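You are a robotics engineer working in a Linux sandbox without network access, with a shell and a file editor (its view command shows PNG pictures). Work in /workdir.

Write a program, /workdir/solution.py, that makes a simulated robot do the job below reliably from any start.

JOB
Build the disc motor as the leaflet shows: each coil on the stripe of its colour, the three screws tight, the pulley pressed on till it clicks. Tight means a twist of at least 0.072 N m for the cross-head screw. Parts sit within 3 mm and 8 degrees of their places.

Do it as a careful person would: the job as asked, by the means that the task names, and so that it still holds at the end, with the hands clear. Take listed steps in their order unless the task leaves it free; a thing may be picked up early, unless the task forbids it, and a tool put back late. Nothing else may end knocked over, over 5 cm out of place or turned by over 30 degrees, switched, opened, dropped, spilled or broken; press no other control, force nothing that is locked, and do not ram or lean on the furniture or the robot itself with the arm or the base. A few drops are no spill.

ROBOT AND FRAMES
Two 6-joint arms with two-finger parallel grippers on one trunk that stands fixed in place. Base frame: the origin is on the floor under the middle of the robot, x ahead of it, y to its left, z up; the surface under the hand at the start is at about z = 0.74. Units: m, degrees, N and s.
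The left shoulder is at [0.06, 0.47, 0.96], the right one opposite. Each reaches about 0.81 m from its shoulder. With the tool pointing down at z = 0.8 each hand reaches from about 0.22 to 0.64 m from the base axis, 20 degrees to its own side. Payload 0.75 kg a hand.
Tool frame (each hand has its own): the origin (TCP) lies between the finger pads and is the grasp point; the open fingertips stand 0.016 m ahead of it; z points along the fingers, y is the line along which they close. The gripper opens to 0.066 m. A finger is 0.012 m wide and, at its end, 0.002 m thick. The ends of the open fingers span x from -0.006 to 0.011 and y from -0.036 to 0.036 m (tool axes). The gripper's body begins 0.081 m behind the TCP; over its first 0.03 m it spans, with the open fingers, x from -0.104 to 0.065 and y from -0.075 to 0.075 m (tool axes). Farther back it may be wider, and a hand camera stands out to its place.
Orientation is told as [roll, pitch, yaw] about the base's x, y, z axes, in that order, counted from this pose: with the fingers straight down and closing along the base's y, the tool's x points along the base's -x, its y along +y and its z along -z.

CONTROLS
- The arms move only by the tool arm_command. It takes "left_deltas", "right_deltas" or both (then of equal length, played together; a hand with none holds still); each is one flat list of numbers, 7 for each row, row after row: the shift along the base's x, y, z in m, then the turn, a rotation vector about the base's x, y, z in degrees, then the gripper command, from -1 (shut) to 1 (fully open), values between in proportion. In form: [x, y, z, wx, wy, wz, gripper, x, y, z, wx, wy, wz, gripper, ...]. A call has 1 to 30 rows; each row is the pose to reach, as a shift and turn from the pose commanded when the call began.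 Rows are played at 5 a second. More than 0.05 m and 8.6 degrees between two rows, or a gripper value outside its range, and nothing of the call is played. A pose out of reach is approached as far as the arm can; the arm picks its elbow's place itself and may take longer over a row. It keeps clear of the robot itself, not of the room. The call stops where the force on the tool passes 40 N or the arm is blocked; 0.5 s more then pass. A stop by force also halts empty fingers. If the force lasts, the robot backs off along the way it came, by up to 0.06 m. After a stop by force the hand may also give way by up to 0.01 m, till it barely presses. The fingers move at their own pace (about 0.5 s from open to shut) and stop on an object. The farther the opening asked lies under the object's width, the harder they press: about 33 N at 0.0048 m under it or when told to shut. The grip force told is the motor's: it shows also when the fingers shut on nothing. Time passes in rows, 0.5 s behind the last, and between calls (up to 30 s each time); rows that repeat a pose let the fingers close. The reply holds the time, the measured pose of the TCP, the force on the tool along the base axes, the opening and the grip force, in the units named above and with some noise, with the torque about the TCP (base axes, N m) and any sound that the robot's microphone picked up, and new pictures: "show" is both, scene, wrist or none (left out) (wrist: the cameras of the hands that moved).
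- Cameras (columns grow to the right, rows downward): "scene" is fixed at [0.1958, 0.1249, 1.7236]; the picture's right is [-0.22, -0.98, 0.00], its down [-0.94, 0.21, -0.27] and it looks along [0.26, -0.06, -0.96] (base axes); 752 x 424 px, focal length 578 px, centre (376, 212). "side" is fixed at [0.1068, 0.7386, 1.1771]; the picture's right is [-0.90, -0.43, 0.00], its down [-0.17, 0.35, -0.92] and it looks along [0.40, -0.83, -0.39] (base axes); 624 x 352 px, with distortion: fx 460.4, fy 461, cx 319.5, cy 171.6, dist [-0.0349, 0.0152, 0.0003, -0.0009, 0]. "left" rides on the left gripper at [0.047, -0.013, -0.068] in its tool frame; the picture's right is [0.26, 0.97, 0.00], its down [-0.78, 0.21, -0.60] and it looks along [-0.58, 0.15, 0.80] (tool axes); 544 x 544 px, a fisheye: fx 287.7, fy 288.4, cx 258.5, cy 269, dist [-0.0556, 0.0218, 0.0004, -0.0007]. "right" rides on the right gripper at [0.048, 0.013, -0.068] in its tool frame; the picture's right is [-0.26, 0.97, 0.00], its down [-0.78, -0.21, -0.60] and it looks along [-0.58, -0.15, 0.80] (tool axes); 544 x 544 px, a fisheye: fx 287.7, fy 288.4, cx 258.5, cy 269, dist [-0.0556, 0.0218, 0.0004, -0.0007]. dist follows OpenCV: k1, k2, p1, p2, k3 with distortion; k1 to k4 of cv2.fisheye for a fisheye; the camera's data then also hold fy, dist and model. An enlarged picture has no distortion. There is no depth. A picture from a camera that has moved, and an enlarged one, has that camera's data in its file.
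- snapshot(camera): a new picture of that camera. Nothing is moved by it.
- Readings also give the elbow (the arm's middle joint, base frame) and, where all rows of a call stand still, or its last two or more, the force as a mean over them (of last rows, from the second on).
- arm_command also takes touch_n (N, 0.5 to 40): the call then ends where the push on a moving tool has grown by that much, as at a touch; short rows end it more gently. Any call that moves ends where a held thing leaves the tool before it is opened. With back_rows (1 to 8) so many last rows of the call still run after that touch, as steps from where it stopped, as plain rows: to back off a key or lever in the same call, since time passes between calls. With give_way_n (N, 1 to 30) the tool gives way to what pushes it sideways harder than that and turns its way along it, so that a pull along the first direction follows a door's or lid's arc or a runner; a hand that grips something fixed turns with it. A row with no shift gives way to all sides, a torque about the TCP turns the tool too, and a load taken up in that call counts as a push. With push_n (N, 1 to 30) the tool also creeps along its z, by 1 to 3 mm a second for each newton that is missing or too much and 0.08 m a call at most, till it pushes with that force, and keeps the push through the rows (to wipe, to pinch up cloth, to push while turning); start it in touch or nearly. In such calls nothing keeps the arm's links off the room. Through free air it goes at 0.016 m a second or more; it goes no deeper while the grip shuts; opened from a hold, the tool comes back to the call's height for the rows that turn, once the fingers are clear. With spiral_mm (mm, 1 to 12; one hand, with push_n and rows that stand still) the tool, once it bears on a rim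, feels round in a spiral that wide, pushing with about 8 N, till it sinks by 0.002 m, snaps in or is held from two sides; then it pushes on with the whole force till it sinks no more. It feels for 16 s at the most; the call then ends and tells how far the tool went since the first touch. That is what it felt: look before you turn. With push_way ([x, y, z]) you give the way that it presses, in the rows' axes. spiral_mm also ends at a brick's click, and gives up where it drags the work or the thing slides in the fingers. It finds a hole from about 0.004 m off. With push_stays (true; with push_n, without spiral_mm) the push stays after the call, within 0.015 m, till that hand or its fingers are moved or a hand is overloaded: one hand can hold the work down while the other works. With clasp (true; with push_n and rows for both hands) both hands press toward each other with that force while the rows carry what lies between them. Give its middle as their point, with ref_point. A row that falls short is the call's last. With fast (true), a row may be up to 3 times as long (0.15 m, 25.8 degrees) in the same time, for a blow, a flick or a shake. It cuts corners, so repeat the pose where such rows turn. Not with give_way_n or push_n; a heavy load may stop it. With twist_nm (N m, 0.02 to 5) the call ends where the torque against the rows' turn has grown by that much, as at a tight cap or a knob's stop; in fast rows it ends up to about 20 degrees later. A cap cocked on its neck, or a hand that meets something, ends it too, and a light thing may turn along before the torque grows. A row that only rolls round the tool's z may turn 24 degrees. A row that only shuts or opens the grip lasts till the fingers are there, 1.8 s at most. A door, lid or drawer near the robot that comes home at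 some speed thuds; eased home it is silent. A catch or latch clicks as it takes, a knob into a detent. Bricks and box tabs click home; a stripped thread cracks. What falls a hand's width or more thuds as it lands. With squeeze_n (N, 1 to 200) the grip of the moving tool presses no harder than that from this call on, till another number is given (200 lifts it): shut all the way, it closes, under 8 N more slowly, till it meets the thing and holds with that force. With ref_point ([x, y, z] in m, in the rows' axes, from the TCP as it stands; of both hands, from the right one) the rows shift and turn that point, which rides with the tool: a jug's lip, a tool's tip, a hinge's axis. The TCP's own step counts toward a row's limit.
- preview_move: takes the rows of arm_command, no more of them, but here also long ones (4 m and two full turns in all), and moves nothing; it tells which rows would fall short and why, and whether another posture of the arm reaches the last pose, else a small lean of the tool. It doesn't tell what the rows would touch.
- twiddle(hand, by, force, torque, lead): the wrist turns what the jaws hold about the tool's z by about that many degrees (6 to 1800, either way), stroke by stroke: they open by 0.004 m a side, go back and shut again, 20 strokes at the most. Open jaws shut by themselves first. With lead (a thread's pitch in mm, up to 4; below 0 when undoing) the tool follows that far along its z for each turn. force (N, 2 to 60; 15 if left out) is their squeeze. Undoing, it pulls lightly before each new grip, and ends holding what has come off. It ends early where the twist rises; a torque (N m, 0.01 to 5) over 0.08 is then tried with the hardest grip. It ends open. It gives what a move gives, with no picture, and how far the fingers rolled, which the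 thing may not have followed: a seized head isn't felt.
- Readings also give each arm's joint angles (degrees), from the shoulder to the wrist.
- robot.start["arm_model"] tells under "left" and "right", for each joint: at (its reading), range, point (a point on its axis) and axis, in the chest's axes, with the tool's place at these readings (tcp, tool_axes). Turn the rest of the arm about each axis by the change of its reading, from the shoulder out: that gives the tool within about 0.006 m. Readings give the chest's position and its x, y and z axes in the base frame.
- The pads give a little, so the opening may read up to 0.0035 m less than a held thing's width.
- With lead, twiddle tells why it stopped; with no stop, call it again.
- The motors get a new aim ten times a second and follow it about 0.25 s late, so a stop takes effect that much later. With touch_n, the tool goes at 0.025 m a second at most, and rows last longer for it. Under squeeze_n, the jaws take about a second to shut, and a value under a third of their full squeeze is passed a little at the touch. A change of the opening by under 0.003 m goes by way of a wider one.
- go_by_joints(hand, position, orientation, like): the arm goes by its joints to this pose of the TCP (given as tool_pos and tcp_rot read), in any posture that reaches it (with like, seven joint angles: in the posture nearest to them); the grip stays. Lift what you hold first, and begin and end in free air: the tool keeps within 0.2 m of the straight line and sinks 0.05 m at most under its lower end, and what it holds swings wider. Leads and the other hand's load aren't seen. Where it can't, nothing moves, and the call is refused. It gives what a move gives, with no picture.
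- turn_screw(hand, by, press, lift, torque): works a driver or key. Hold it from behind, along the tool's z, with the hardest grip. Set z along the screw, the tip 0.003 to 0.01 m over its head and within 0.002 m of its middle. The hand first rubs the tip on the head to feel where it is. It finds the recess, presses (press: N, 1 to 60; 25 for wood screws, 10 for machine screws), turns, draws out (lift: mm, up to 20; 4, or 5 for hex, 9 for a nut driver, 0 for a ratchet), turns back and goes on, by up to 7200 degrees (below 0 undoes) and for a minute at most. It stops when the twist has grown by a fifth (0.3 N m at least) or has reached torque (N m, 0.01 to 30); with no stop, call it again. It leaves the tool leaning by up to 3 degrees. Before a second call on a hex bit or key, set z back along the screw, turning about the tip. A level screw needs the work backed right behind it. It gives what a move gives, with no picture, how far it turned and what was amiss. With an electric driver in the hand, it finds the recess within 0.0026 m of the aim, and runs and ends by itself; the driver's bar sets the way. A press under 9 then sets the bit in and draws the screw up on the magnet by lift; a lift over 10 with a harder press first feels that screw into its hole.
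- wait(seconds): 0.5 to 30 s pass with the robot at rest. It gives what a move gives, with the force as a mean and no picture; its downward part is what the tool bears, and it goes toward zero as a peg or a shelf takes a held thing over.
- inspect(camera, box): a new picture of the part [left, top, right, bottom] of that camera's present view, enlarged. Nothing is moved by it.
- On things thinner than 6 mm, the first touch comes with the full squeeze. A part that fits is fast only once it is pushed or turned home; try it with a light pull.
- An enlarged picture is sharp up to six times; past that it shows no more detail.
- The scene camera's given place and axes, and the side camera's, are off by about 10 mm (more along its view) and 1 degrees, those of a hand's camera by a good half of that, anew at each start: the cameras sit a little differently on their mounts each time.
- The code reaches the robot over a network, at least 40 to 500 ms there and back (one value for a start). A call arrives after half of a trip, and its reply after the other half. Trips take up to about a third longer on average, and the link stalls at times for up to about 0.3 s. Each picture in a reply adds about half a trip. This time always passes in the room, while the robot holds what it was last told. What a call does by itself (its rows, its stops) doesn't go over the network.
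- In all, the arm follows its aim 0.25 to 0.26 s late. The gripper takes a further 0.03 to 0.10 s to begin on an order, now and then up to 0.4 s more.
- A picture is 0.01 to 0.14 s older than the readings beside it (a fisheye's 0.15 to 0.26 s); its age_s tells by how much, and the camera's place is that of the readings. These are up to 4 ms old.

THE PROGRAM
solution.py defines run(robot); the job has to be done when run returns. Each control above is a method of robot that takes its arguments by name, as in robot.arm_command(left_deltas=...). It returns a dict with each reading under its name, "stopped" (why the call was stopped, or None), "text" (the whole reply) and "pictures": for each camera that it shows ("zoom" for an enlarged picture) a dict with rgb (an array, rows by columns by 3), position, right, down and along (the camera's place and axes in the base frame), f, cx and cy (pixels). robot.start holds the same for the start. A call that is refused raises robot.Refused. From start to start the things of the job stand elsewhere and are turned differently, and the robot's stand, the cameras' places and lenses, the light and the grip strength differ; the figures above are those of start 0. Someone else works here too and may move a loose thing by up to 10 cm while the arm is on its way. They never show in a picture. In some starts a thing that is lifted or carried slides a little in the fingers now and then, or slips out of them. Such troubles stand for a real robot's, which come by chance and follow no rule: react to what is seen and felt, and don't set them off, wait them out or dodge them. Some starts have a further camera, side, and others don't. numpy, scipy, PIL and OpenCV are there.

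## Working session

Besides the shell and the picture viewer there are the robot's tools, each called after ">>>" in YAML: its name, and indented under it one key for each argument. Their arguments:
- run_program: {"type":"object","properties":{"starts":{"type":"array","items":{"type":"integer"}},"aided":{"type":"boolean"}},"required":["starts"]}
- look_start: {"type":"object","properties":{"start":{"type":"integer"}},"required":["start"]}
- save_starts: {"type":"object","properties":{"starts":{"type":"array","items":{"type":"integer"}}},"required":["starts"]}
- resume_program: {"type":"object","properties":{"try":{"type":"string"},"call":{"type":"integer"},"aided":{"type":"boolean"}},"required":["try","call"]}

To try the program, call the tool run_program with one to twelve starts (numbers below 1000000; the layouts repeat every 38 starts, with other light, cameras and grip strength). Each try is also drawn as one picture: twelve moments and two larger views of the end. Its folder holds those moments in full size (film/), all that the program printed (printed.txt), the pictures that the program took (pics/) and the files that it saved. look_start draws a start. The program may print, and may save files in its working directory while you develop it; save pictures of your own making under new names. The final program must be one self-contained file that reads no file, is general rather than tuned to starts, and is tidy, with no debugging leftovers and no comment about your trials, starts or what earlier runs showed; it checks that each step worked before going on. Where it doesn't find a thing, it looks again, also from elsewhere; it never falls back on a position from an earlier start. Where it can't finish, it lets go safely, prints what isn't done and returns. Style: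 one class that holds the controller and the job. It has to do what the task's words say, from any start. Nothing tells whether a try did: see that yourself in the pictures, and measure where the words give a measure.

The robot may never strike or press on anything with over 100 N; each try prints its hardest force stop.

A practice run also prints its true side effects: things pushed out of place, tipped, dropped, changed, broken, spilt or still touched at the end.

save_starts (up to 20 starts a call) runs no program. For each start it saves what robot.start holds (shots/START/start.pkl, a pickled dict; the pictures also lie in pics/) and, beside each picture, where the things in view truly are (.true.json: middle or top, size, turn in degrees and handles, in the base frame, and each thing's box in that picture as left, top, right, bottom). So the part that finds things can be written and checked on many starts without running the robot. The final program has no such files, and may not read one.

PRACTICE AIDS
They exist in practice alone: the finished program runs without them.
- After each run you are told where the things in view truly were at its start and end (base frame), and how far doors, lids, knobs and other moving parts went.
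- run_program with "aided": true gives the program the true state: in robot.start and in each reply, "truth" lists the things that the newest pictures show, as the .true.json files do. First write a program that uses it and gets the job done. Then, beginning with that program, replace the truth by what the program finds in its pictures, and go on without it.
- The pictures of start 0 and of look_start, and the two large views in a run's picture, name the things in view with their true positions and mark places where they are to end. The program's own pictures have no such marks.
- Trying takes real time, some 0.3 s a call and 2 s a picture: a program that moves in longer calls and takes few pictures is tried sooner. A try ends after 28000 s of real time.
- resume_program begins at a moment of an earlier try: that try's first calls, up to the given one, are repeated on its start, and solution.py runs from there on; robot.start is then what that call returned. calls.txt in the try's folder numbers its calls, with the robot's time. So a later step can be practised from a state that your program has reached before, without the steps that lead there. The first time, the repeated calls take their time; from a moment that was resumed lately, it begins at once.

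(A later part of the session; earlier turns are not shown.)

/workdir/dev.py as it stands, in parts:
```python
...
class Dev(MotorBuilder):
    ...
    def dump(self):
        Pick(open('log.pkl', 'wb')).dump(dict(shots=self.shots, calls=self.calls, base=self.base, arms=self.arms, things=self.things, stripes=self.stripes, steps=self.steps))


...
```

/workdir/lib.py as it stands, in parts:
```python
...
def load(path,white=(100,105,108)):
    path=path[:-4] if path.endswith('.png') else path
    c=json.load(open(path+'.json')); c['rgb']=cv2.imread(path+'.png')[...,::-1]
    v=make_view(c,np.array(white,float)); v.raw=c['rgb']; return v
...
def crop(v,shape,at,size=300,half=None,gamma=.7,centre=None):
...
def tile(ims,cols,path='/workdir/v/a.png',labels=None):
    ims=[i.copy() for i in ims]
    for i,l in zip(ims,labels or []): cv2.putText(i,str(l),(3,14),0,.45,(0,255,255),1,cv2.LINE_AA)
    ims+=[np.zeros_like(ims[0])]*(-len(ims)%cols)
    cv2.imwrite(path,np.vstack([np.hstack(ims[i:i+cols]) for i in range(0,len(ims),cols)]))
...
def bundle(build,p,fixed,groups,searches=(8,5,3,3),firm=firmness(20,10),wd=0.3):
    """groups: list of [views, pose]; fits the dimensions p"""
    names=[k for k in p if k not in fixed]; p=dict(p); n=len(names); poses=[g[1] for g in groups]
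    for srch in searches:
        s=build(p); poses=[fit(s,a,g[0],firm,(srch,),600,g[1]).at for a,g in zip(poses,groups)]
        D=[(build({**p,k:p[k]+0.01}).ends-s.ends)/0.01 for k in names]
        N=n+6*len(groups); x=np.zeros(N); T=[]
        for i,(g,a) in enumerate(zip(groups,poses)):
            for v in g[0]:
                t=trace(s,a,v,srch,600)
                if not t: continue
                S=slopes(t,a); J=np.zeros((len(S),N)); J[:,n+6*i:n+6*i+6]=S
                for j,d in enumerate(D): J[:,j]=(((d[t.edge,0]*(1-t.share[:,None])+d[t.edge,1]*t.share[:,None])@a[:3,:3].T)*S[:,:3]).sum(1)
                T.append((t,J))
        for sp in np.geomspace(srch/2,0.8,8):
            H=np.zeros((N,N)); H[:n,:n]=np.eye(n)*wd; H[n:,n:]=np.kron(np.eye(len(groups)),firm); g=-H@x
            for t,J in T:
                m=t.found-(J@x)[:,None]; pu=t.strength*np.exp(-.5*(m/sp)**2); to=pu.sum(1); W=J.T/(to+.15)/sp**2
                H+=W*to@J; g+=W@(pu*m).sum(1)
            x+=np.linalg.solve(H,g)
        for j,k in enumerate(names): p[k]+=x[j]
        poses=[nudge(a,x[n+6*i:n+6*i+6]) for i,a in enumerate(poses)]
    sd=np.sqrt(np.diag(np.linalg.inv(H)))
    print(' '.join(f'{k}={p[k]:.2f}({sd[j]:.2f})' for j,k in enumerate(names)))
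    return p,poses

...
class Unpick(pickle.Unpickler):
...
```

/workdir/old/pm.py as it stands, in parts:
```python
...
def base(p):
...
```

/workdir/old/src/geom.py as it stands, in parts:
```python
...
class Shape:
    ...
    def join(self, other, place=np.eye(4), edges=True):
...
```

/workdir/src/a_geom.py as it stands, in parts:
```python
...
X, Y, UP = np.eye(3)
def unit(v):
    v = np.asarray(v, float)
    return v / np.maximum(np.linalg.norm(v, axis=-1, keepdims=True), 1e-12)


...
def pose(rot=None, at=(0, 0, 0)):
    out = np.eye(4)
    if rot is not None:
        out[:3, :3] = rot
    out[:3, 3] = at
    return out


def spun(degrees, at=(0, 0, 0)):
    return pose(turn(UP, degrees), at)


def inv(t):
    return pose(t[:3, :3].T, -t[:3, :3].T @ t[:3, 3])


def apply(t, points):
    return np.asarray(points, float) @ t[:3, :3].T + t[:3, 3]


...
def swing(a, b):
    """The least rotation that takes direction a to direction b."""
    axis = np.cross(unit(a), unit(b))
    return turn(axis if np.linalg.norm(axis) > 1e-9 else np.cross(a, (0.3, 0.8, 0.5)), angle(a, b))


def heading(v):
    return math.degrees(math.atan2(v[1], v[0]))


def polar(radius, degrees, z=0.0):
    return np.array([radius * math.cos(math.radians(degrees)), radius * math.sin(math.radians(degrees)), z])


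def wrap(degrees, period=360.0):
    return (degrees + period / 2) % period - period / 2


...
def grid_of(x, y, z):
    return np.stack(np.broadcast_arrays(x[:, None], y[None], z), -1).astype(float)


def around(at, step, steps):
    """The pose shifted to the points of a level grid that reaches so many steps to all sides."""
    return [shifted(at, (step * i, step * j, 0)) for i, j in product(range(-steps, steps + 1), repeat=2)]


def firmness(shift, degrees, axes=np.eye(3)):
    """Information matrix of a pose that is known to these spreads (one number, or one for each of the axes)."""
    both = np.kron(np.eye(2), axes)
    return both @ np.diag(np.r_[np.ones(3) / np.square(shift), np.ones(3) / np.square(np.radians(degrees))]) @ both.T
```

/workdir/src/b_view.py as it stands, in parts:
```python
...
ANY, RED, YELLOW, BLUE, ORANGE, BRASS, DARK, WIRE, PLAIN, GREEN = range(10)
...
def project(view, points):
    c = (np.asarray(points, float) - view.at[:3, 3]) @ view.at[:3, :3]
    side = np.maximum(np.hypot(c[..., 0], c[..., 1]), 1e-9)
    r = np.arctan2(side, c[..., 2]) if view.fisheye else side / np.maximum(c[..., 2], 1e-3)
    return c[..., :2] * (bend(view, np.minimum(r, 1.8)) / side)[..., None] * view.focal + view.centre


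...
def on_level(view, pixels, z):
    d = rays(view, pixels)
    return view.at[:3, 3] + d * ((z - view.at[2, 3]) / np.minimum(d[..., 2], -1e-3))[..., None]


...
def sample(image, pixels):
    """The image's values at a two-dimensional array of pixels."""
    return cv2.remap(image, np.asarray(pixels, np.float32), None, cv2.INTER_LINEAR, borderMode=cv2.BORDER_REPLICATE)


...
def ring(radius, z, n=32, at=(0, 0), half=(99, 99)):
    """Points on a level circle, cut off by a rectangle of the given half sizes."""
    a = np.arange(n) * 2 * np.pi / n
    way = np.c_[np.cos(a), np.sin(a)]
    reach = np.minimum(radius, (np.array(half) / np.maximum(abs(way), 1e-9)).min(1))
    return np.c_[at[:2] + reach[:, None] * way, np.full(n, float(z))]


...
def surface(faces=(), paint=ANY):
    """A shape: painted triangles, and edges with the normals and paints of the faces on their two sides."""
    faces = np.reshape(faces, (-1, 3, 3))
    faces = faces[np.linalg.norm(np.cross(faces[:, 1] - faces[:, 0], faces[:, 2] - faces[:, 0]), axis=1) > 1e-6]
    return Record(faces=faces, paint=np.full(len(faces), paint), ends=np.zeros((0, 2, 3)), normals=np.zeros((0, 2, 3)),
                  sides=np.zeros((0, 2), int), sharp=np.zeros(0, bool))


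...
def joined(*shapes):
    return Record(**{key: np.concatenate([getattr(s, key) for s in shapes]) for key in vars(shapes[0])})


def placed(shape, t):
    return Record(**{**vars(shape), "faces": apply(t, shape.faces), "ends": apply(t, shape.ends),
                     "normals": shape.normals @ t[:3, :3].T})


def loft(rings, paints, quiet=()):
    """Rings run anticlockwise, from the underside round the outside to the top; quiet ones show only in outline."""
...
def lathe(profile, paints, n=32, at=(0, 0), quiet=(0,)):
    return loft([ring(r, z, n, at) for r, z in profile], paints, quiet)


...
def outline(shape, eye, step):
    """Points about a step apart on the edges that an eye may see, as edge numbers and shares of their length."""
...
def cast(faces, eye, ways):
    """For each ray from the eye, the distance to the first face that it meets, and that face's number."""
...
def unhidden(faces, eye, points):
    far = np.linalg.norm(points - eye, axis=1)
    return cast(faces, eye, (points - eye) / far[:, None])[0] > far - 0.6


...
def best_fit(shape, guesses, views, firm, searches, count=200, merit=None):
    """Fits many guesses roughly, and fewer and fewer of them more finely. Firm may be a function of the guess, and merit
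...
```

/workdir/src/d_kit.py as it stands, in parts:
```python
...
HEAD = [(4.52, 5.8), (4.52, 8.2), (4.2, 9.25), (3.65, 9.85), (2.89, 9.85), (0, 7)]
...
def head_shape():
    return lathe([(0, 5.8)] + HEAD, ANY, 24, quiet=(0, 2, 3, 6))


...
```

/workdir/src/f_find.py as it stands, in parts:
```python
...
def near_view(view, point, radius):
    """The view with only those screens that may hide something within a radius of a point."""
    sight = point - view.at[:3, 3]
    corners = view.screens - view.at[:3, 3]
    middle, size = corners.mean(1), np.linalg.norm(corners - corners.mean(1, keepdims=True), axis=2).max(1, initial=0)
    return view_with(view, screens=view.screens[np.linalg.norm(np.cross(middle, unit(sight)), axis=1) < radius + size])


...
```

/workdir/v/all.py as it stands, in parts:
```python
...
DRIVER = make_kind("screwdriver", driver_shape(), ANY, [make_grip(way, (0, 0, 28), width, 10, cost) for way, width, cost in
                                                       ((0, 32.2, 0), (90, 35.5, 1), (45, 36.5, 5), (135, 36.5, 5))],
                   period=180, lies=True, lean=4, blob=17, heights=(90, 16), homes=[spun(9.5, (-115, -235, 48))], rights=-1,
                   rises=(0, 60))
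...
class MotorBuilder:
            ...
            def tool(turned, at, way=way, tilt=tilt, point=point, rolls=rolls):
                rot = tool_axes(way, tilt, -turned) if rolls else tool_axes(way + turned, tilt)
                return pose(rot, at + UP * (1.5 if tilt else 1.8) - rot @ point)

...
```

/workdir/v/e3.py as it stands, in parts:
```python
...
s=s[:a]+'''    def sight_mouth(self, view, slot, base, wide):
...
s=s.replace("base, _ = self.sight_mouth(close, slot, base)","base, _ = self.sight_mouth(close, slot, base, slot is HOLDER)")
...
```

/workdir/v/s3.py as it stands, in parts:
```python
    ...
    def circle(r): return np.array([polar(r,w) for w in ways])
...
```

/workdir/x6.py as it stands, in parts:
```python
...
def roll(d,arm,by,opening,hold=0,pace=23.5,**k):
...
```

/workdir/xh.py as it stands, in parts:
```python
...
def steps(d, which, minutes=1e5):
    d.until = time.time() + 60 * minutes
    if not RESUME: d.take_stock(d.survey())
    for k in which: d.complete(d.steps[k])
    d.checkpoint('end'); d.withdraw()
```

View /workdir/v/a.png

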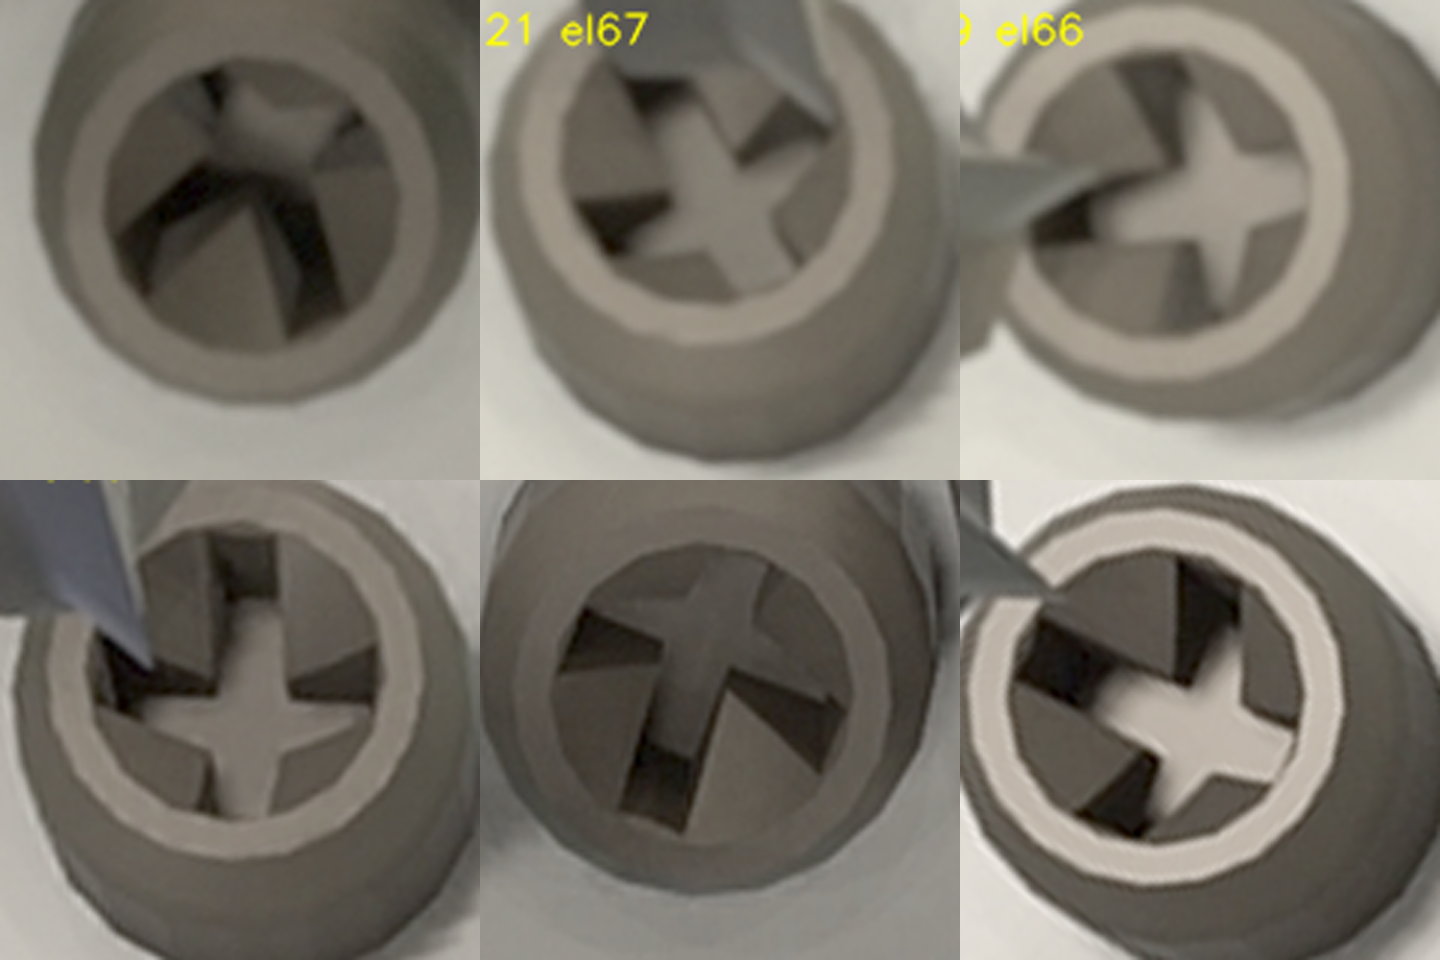

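```bash
cd /workdir; cat > v/y7.py <<'E'
exec(open('/workdir/lib.py').read())
TR={'037_start41':(-85,-99,-20),'037_start53':(94,131,-132)}
def heads():
  im=cv2.imread('/workdir/v/heads.png'); T=[im[240*(i//6):240*(i//6+1),240*(i%6):240*(i%6+1)] for i in range(18)]; out=[]
  for run in TR:
    N=[l.split() for l in open('/workdir/runs/%s/notes.txt'%run)]
    A=[(int(w[0]),float(w[5])) for w in N if len(w)>7 and w[2]=='screw' and w[-1]=='2']+[(int(w[0]),float(w[3])) for w in N if len(w)>3 and w[2]=='cross']
    L=Record(**Unpick(open('/workdir/runs/'+run+'/log.pkl','rb')).load()); V={s['n']:Record(**s) for s in L.shots}
    for k in range(3):
      for j,(n,old) in enumerate((A[k],A[3+2*k],A[4+2*k])):
        v=V[n]; slot=L.steps[5][k]; c=apply(L.base@slot.seat,UP*9.4); t=T[len(out)]
        px=grid_of(np.arange(v.size[0]),np.arange(v.size[1]),0)[...,:2].transpose(1,0,2)
        P=on_level(v,px,c[2])-c; u=((7-P[...,1])/14*239).astype('f4'); w=((7-P[...,0])/14*239).astype('f4')
        raw=(cv2.remap(t,u,w,cv2.INTER_LINEAR,borderMode=cv2.BORDER_REPLICATE)/255.)**(1/.6)*255
        v.raw=raw[...,::-1].astype('u1'); v.rgb=cv2.GaussianBlur(raw[...,::-1].astype('f4'),(0,0),.7)
        if v.held: v.screens=np.r_[v.screens,apply(v.tool@v.hold,DRIVER.shape.faces)]
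        seat=L.base@slot.seat
        f=best_fit(head_shape(),around(seat,1,5),[v],firmness((1,1,.3),.5),(1.5,1.2,1,.8,.6,.6),300,lambda o:o.score*min(1,o.count/60))
        out.append(Record(v=v,n=n,at=f.at,old=old,true=wrap(TR[run][k],90) if j==2 else None,score=f.score,count=f.count))
  return out
if __name__=='__main__':
  H=heads(); pickle.dump(H,open('/workdir/v/heads.pkl','wb'))
  tile([crop(h.v,head_shape(),h.at,240) for h in H],6,labels=['%d %.2f %d'%(h.n,h.score,h.count) for h in H]); print(H[0].v.size)
E
time python3 v/y7.py
```

```text
[544 544]
real	0m11.699s
user	0m11.241s
sys	0m0.368s
```

View /workdir/v/a.png

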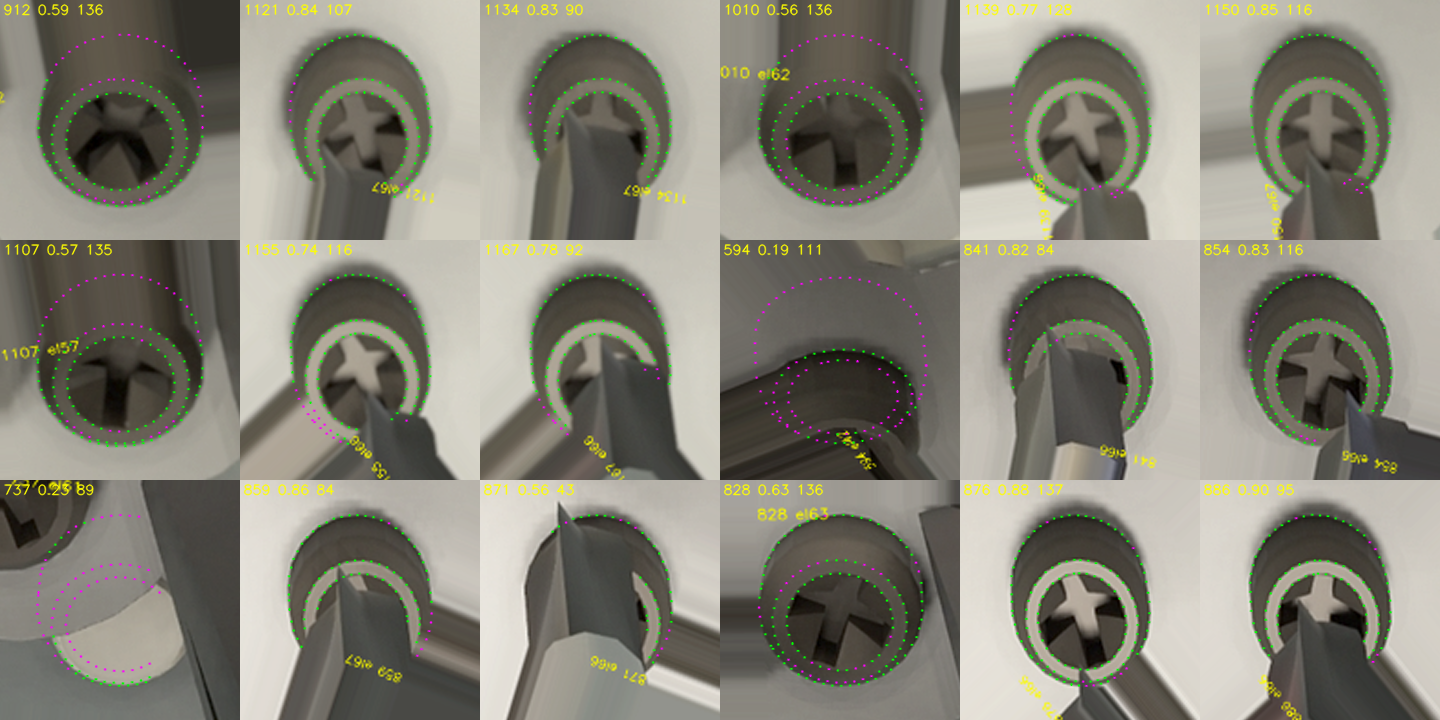

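```bash
cd /workdir; cat > v/y8.py <<'E'
exec(open('/workdir/lib.py').read())
H=pickle.load(open('/workdir/v/heads.pkl','rb'))
def recess_shape(half=.65,floor=6.8,knee=0):
    end, top = 2.85, 9.85
    corner, rim = (half, half, floor+knee), polar(2.95, 45, top)
    quarter = surface([[corner, (end, half, top), rim], [corner, rim, (half, end, top)],
                       [corner, (end, half, floor), (end, half, top)], [corner, (half, end, top), (half, end, floor)],
                       [(end, half, floor), (end, -half, floor), (end, -half, top)], [(end, half, floor), (end, -half, top), (end, half, top)],
                       [(0, 0, floor), (end, -end, floor), (end, end, floor)]])
    return joined(*(placed(quarter, spun(way)) for way in range(0, 360, 90)))
def cross2(view, at, S, show=False):
    at = pose(swing(UP, at[:3, 2]), at[:3, 3])
    points = apply(at, np.concatenate([ring(r, 9.85, int(28 * r)) for r in np.arange(0.2, 2.65, 0.22)]))
    eye = view.at[:3, 3]
    seen = unhidden(view.screens, eye, points)
    points = points[seen]
    if len(points)<10: return 0,0,0,0
    shade = np.log(sample(view.rgb, project(view, points[None]))[0].mean(1) + 5)
    a,b,c=S.faces.transpose(1,0,2)
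    group = np.unique(unit(np.cross(b-a,c-a)).round(2)+0.,axis=0,return_inverse=True)[1].ravel()
    out=[]; ways=np.arange(-45,45,2.)
    for way in ways:
        g = group[cast(apply(at @ spun(way), S.faces), eye, unit(points - eye))[1]]
        mean=np.bincount(g,shade)/np.maximum(np.bincount(g),1)
        out.append(1-np.var(shade-mean[g])/np.var(shade))
    out=np.array(out); out=(2*out+np.roll(out,1)+np.roll(out,-1))/4; k=out.argmax()
    return ways[k], out[k], out[abs(wrap(ways-ways[k],90))>15].max(), seen.mean()
for half,floor in ((.65,6.8),(.6,6.8),(.7,6.8),(.65,7.1),(.65,6.5),(.65,7.4)):
    S=recess_shape(half,floor); t=time.time(); R=[cross2(h.v,h.at,S) for h in H]
    print(half,floor,np.mean([r[1] for r,h in zip(R,H) if h.score>.5 and r[3]>.6]),time.time()-t)
S=recess_shape()
for h in H: print(h.n,'old',h.old,'true',h.true,'new',np.array(cross2(h.v,h.at,S)))
E
time python3 v/y8.py
```

```text
0.65 6.8 0.49823329517664616 0.21807360649108887
0.6 6.8 0.5071191644290589 0.2147684097290039
0.7 6.8 0.48674533761089905 0.21450090408325195
0.65 7.1 0.46695015159030406 0.21526074409484863
0.65 6.5 0.5262178514340687 0.21544241905212402
0.65 7.4 0.43592129698304277 0.21185612678527832
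912 old 27.31 true None new [-31.     0.41   0.4    1.  ]
1121 old 31.63 true None new [33.    0.36  0.35  0.9 ]
1134 old -6.38 true 5.0 new [11.    0.57  0.56  0.44]
1010 old 11.18 true None new [-19.     0.57   0.5    1.  ]
1139 old 17.58 true None new [9.   0.47 0.33 1.  ]
1150 old -28.52 true -9.0 new [-9.    0.4   0.31  0.99]
1107 old -21.06 true None new [13.    0.39  0.34  1.  ]
1155 old 7.28 true None new [-17.     0.56   0.43   0.99]
1167 old -8.68 true -20.0 new [-27.     0.58   0.57   0.44]
594 old 29.96 true None new [3.   0.51 0.43 1.  ]
841 old 25.97 true None new [-37.     0.81   0.76   0.17]
854 old 0.49 true 4.0 new [-1.    0.56  0.33  0.99]
737 old 37.04 true None new [41.    0.65  0.52  0.96]
859 old -3.25 true None new [29.    0.52  0.52  0.17]
871 old 21.83 true 41.0 new [0 0 0 0]
828 old -23.27 true None new [-21.     0.63   0.41   1.  ]
876 old -19.37 true None new [-23.     0.62   0.37   1.  ]
886 old 42.41 true -42.0 new [-45.     0.69   0.5    0.59]
real	0m2.018s
user	0m1.937s
sys	0m0.076s
```

```bash
cd /workdir; cat > v/y9.py <<'E'
exec(open('/workdir/lib.py').read())
H=pickle.load(open('/workdir/v/heads.pkl','rb')); G={h.n:h for h in H}
def build(p):
    half, floor, knee, end, top = p['half'],p['floor'],p['knee'],p['end'],p['top']
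    foot = np.array([(half, half, floor), (end, half, floor), (2.1, 2.1, floor), (half, end, floor)])
    crest = np.c_[foot[:, :2], (knee, top, top, top)]
    wedge = loft([foot, crest, np.tile(crest[[0,2]].mean(0),(4,1))], ANY)
    head = lathe([(0, 5.8)] + HEAD[:-1]+[(2.89,floor),(0,floor)], ANY, 24, quiet=(0, 2, 3, 7))
    return joined(head, *(placed(wedge, spun(way)) for way in range(0, 360, 90)))
p=dict(half=.62,floor=6.4,knee=6.9,end=2.85,top=9.7)
Y0={912:30,1121:28,1010:5,1139:5,1150:-9,1107:-15,1155:-16,854:2,828:-21,876:-22,886:-42}
groups=[[[G[n].v],pose(swing(UP,G[n].at[:3,2]),G[n].at[:3,3])@spun(y)] for n,y in Y0.items()]
if __name__=='__main__':
  q,poses=bundle(build,p,('end',),groups,(4,3,3,3),firmness(.3,(.5,.5,5)),1)
  print([round(heading(a[:3,0])) for a in poses],Y0)
  tile([crop(g[0][0],build(q),a,360,half=42,centre=apply(a,UP*9.8),gamma=.55) for g,a in zip(groups,poses)],4)
E
sed -i 's/poses=\[fit(s,a,g\[0\],firm,(srch,)/poses=[fit(s,a,g[0],firm,(srch\/10,)/' lib.py; time python3 v/y9.py
```

```text
half=0.69(0.00) floor=6.65(0.03) knee=7.65(0.03) top=9.86(0.02)
[28, 29, 10, 9, -11, -16, -16, -2, -21, -23, -47] {912: 30, 1121: 28, 1010: 5, 1139: 5, 1150: -9, 1107: -15, 1155: -16, 854: 2, 828: -21, 876: -22, 886: -42}
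real	0m0.994s
user	0m0.897s
sys	0m0.115s
```

View /workdir/v/a.png

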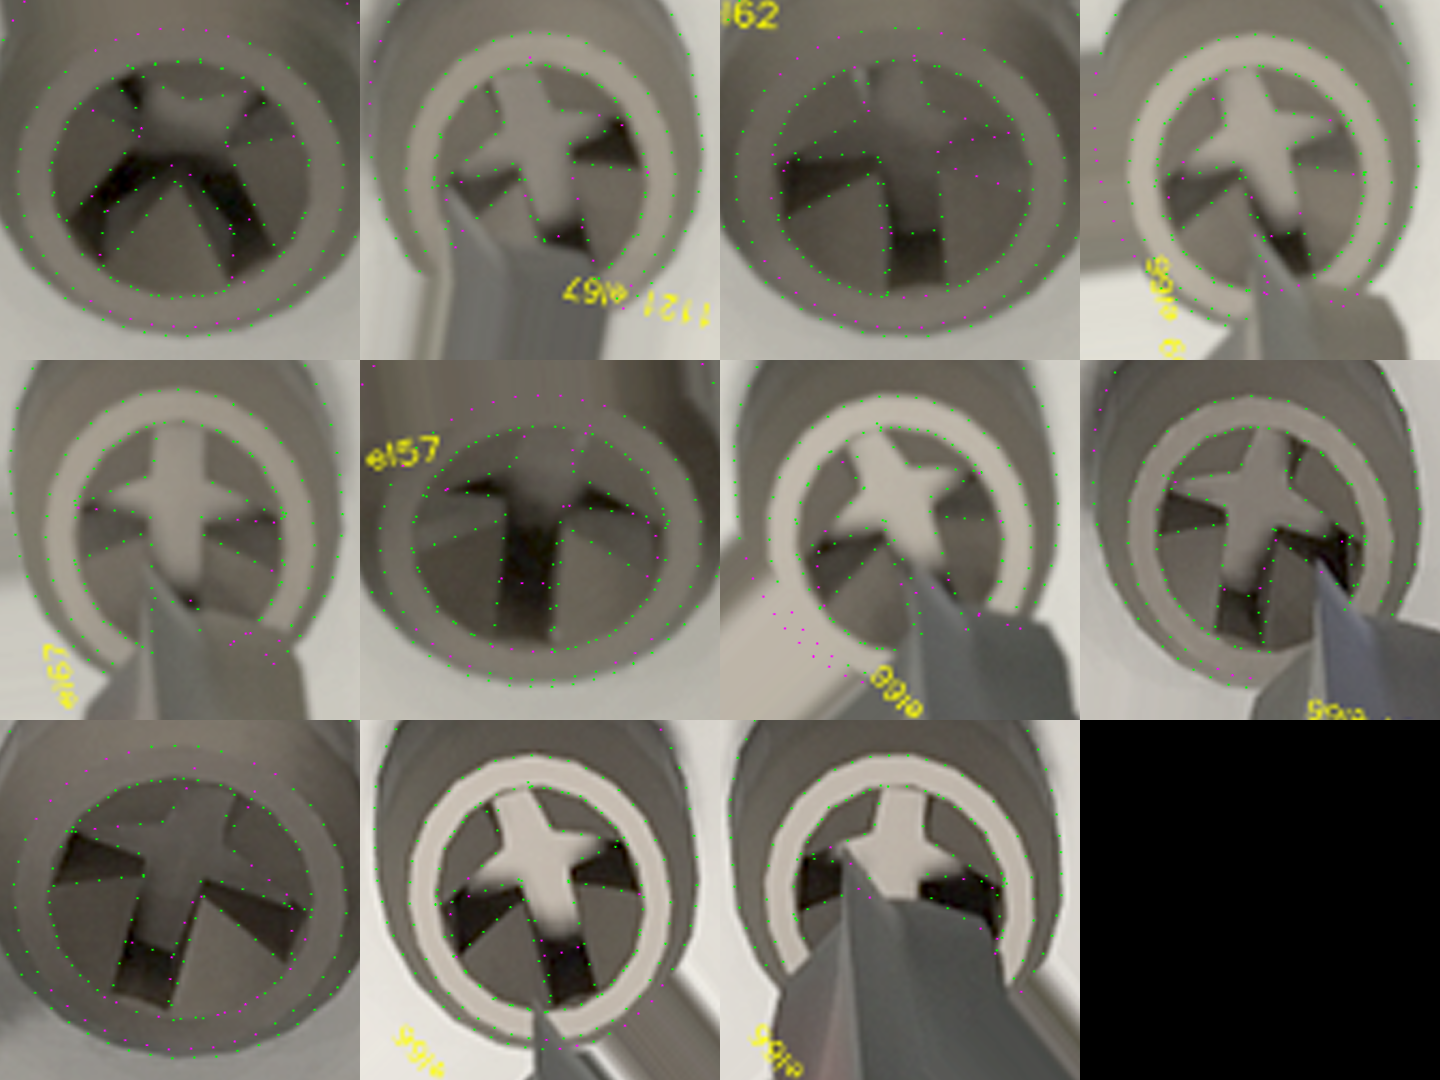

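```bash
cd /workdir; cat > v/y10.py <<'E'
exec(open('/workdir/lib.py').read())
H=pickle.load(open('/workdir/v/heads.pkl','rb')); G={h.n:h for h in H}
def build(half,floor,knee,top=9.85,end=2.85):
    foot = np.array([(half, half, floor), (end, half, floor), (2.1, 2.1, floor), (half, end, floor)])
    crest = np.c_[foot[:, :2], (knee, top, top, top)]
    wedge = loft([foot, crest, np.tile(crest[[0,2]].mean(0),(4,1))], ANY)
    return joined(*(placed(wedge, spun(way)) for way in range(0, 360, 90)))
def pts(S,at,view):
    eye=apply(inv(at),view.at[:3,3]); edge,share=outline(S,eye,.15)
    along=S.ends[edge,1]-S.ends[edge,0]; local=S.ends[edge,0]+share[:,None]*along
    mouth=local+(eye-local)*((9.85-local[:,2])/(eye-local)[:,2])[:,None]
    keep=(np.hypot(*mouth[:,:2].T)<2.6)&(cast(np.r_[S.faces,apply(inv(at),view.screens)],eye,unit(local-eye))[0]>np.linalg.norm(local-eye,axis=1)-.1)
    return local[keep],unit(np.cross(along,eye-local))[keep]
def score(S,at,view):
    local,across=pts(S,at,view)
    if len(local)<10: return 0
    sh=np.log(sample(view.rgb,project(view,apply(at,np.array([local+.17*across,local-.17*across])))).mean(2)+8)
    d=abs(sh[0]-sh[1]); return np.mean(d/(d+.15))
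for h in H: h.v=near_view(h.v,h.at[:3,3]+UP*9,4); h.at=pose(swing(UP,h.at[:3,2]),h.at[:3,3])
Y0={912:30,1121:28,1010:8,1139:7,1150:-9,1107:-15,1155:-16,854:0,828:-21,876:-22}
if __name__=='__main__':
  R=[]
  for half,floor,dk,top in product((.55,.65),(5.6,5.9,6.2,6.5,6.8),(0.01,.3,.6),(9.5,9.85)):
    S=build(half,floor,floor+dk,top)
    R.append((np.mean([max(score(S,G[n].at@spun(y+d),G[n].v) for d in (-6,-3,0,3,6)) for n,y in Y0.items()]),half,floor,floor+dk,top))
  R.sort(reverse=True); np.set_printoptions(precision=3); print(np.array(R[:12]))
  S=build(*R[0][1:]); ways=np.arange(-45,45,1.5); ims=[]
  for h in H:
    out=np.array([score(S,h.at@spun(w),h.v) for w in ways]); k=out.argmax(); print(h.n,h.old,h.true,ways[k],out[k].round(2),out[abs(wrap(ways-ways[k],90))>15].max().round(2),out.mean().round(2))
    a=h.at@spun(ways[k]); im=crop(h.v,head_shape(),a,240,half=42,centre=apply(a,UP*9.8),gamma=.55); c=project(h.v,apply(a,UP*9.8))
    for q in project(h.v,apply(a,pts(S,a,h.v)[0])): cv2.circle(im,tuple((((q-c)*240/84+120)*16).astype(int)),8,(0,0,255),-1,cv2.LINE_AA,4)
    ims.append(im)
  tile(ims,6)
E
time python3 v/y10.py
```

```text
[[0.701 0.65  6.8   7.4   9.85 ]
 [0.69  0.65  6.8   7.4   9.5  ]
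 [0.682 0.65  6.8   7.1   9.85 ]
 [0.679 0.65  6.5   7.1   9.85 ]
 [0.668 0.65  6.8   7.1   9.5  ]
 [0.667 0.65  6.8   6.81  9.85 ]
 [0.665 0.65  6.5   7.1   9.5  ]
 [0.662 0.65  6.5   6.8   9.85 ]
 [0.656 0.55  6.8   7.4   9.85 ]
 [0.654 0.55  6.8   7.1   9.85 ]
 [0.651 0.55  6.8   6.81  9.85 ]
 [0.65  0.65  6.8   6.81  9.5  ]]
912 27.31 None 27.0 0.7 0.5 0.49
1121 31.63 None 27.0 0.68 0.45 0.46
1134 -6.38 5.0 3.0 0.63 0.44 0.43
1010 11.18 None 10.5 0.61 0.39 0.38
1139 17.58 None 9.0 0.69 0.52 0.47
1150 -28.52 -9.0 -12.0 0.64 0.43 0.42
1107 -21.06 None -15.0 0.69 0.48 0.46
1155 7.28 None -16.5 0.69 0.53 0.48
1167 -8.68 -20.0 -21.0 0.68 0.48 0.49
594 29.96 None -25.5 0.22 0.22 0.19
841 25.97 None 21.0 0.67 0.5 0.47
854 0.49 4.0 -1.5 0.76 0.54 0.51
737 37.04 None 39.0 0.15 0.13 0.1
859 -3.25 None 34.5 0.51 0.42 0.33
871 21.83 41.0 -45.0 0 0 0.0
828 -23.27 None -22.5 0.7 0.45 0.43
876 -19.37 None -22.5 0.83 0.52 0.52
886 42.41 -42.0 42.0 0.81 0.54 0.55
real	0m3.123s
user	0m3.017s
sys	0m0.104s
```

View /workdir/v/a.png

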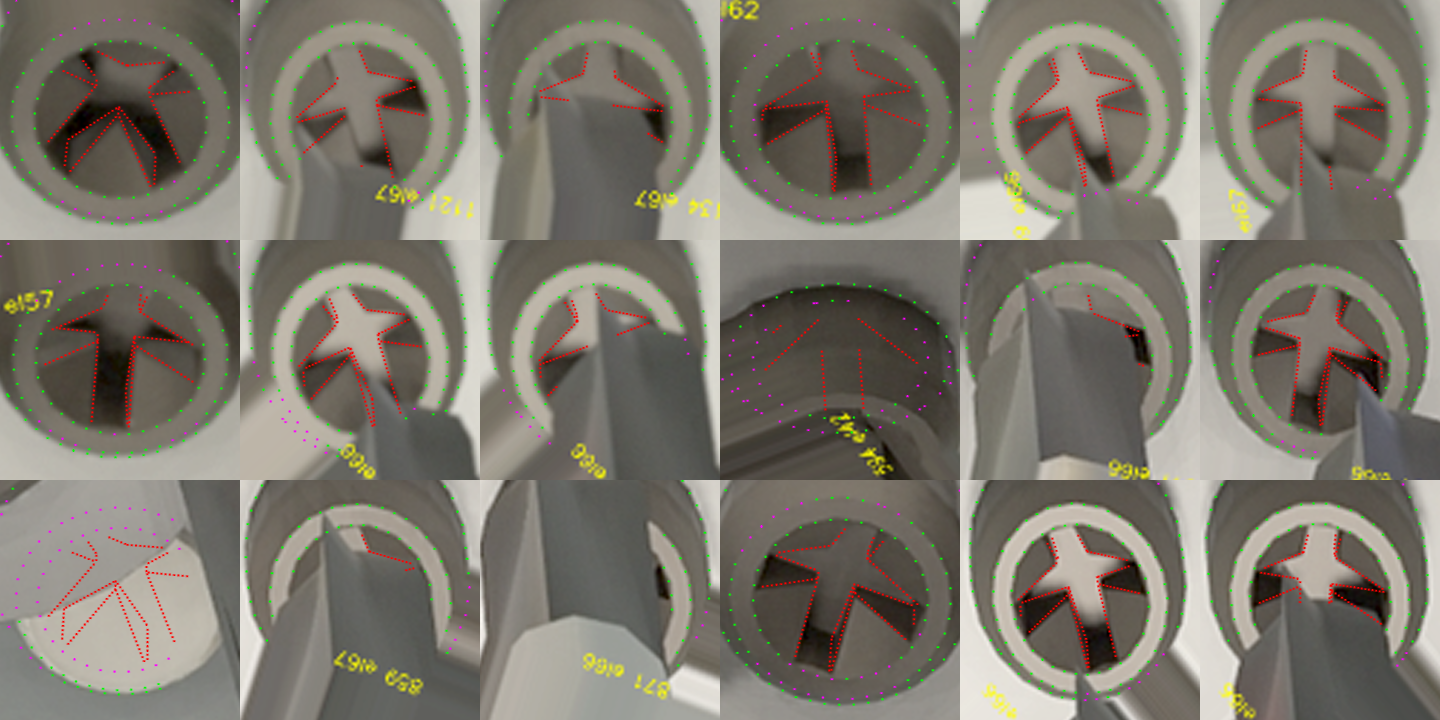

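```bash
cd /workdir; cat > v/z1.py <<'E'
import glob,re,collections
S=collections.defaultdict(list)
for run in sorted(glob.glob('/workdir/runs/03[457]_start*')):
    cur=None
    for l in list(open(run+'/notes.txt'))+['0 0 CHECKPOINT']:
        w=l.split()
        if len(w)<3: continue
        if w[2]=='PLAN': cur=dict(run=run[-11:],n=w[0],kind='coil' if w[4]=='coil' else w[3],gap=None,holds=[],first=None,end='ok',overs=0,relay=l.strip().endswith(']'))
        if not cur: continue
        if w[2]=='gap': cur['gap']=round(float(w[3])-float(w[4]),1); cur['w']=float(w[4])
        elif w[2]=='hold':
            if cur['first'] in (None,w[0]): cur['first']=w[0]; cur['score']=float(w[3])
        elif w[2]=='over': cur['overs']+=1
        elif w[2]=='SETBACK': cur['end']=' '.join(w[3:])[13:60]
        elif w[2]=='CHECKPOINT':
            if cur['first']: S[cur['kind']].append(cur)
            cur=None
import numpy as np
for k,v in S.items():
    print(k,len(v),'score',np.percentile([c['score'] for c in v],[0,2,10,50]).round(2),'gap',np.percentile([c['gap'] for c in v],[0,5,50,95,100]).round(1))
    m=np.median([c['gap'] for c in v])
    for c in v:
        if c['score']<.42 or abs(c['gap']-m)>1.6 or (c['overs']>4 and k!='driver'): print('   ',c['run'],c['n'],c['score'],c['w'],c['gap'],'overs',c['overs'],'relay'*c['relay'],c['end'])
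E
python3 v/z1.py
```

```text
bearing 66 score [0.71 0.71 0.74 0.81] gap [-2.3 -2.1 -1.4 -1.  -1. ]
coil 363 score [0.19 0.48 0.58 0.71] gap [-5.6 -2.1 -1.1 -0.7  0.8]
    034_start29 85 0.84 26.0 -1.4 overs 5  ok
    034_start30 179 0.64 26.0 -1.1 overs 5  ok
    034_start31 161 0.54 27.9 -3.1 overs 0 relay ok
    034_start31 174 0.79 27.9 -1.7 overs 8  ok
    034_start34 235 0.56 23.8 0.8 overs 0 relay ok
    035_start39 235 0.51 27.9 -4.4 overs 0 relay ok
    035_start43 208 0.33 27.9 -2.6 overs 0 relay ok
    035_start48 212 0.77 26.0 -5.3 overs 0 relay ok
    035_start48 236 0.65 23.8 -3.7 overs 1  ok
    035_start48 273 0.81 26.0 -4.4 overs 7  ok
    035_start48 369 0.65 27.9 -5.2 overs 1  ok
    035_start67 288 0.63 27.9 -1.7 overs 13  ok
    035_start69 238 0.68 27.9 -2.9 overs 0 relay ok
    037_start41 216 0.19 23.8 -5.6 overs 14  "the red coil at 270 degrees won't go in")
    037_start41 515 0.41 27.9 -1.9 overs 0 relay ok
    037_start49 79 0.78 23.8 -1.6 overs 6  ok
    037_start49 175 0.68 23.8 -3.1 overs 2  ok
    037_start52 285 0.36 27.9 -2.8 overs 0 relay ok
rotor 39 score [0.41 0.42 0.43 0.47] gap [-1.3 -1.  -0.7  1.3  1.4]
    034_start26 272 0.46 7.6 1.1 overs 1  ok
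    034_start32 269 0.5 7.6 1.3 overs 3  ok
    034_start33 358 0.46 7.6 1.0 overs 2  ok
    034_start34 285 0.43 7.6 1.3 overs 3  ok
    034_start36 241 0.43 7.6 1.3 overs 1  ok
    034_start37 308 0.76 7.6 1.1 overs 1  ok
    035_start38 305 0.48 7.6 1.3 overs 6  ok
    035_start39 329 0.44 7.6 1.0 overs 1  ok
    035_start43 309 0.47 7.6 1.1 overs 8  ok
    035_start64 267 0.48 7.6 1.4 overs 1  ok
    037_start41 648 0.47 7.6 1.3 overs 1  ok
    037_start44 324 0.41 7.6 0.4 overs 1  ok
    037_start46 363 0.42 7.6 1.0 overs 1  ok
sleeve 41 score [0.43 0.44 0.55 0.68] gap [-1.8 -1.6 -1.3 -1.  -0.8]
plate 36 score [0.45 0.48 0.5  0.55] gap [-1.  -0.9 -0.7 -0.5 -0.4]
screw 104 score [0.62 0.64 0.71 0.8 ] gap [-1.8 -1.6 -1.4 -1.1 -0.8]
    034_start34 434 0.78 9.2 -1.2 overs 7  ok
    035_start47 363 0.84 9.2 -1.7 overs 7  ok
    037_start49 585 0.63 9.2 -1.5 overs 11  ok
    037_start52 479 0.81 9.2 -1.4 overs 6  ok
driver 30 score [0.67 0.67 0.68 0.72] gap [-2.5 -2.3 -1.7 -1.1 -0.9]
pulley 25 score [0.58 0.6  0.62 0.7 ] gap [-2.2 -2.1 -1.5 -1.1 -1.1]
```

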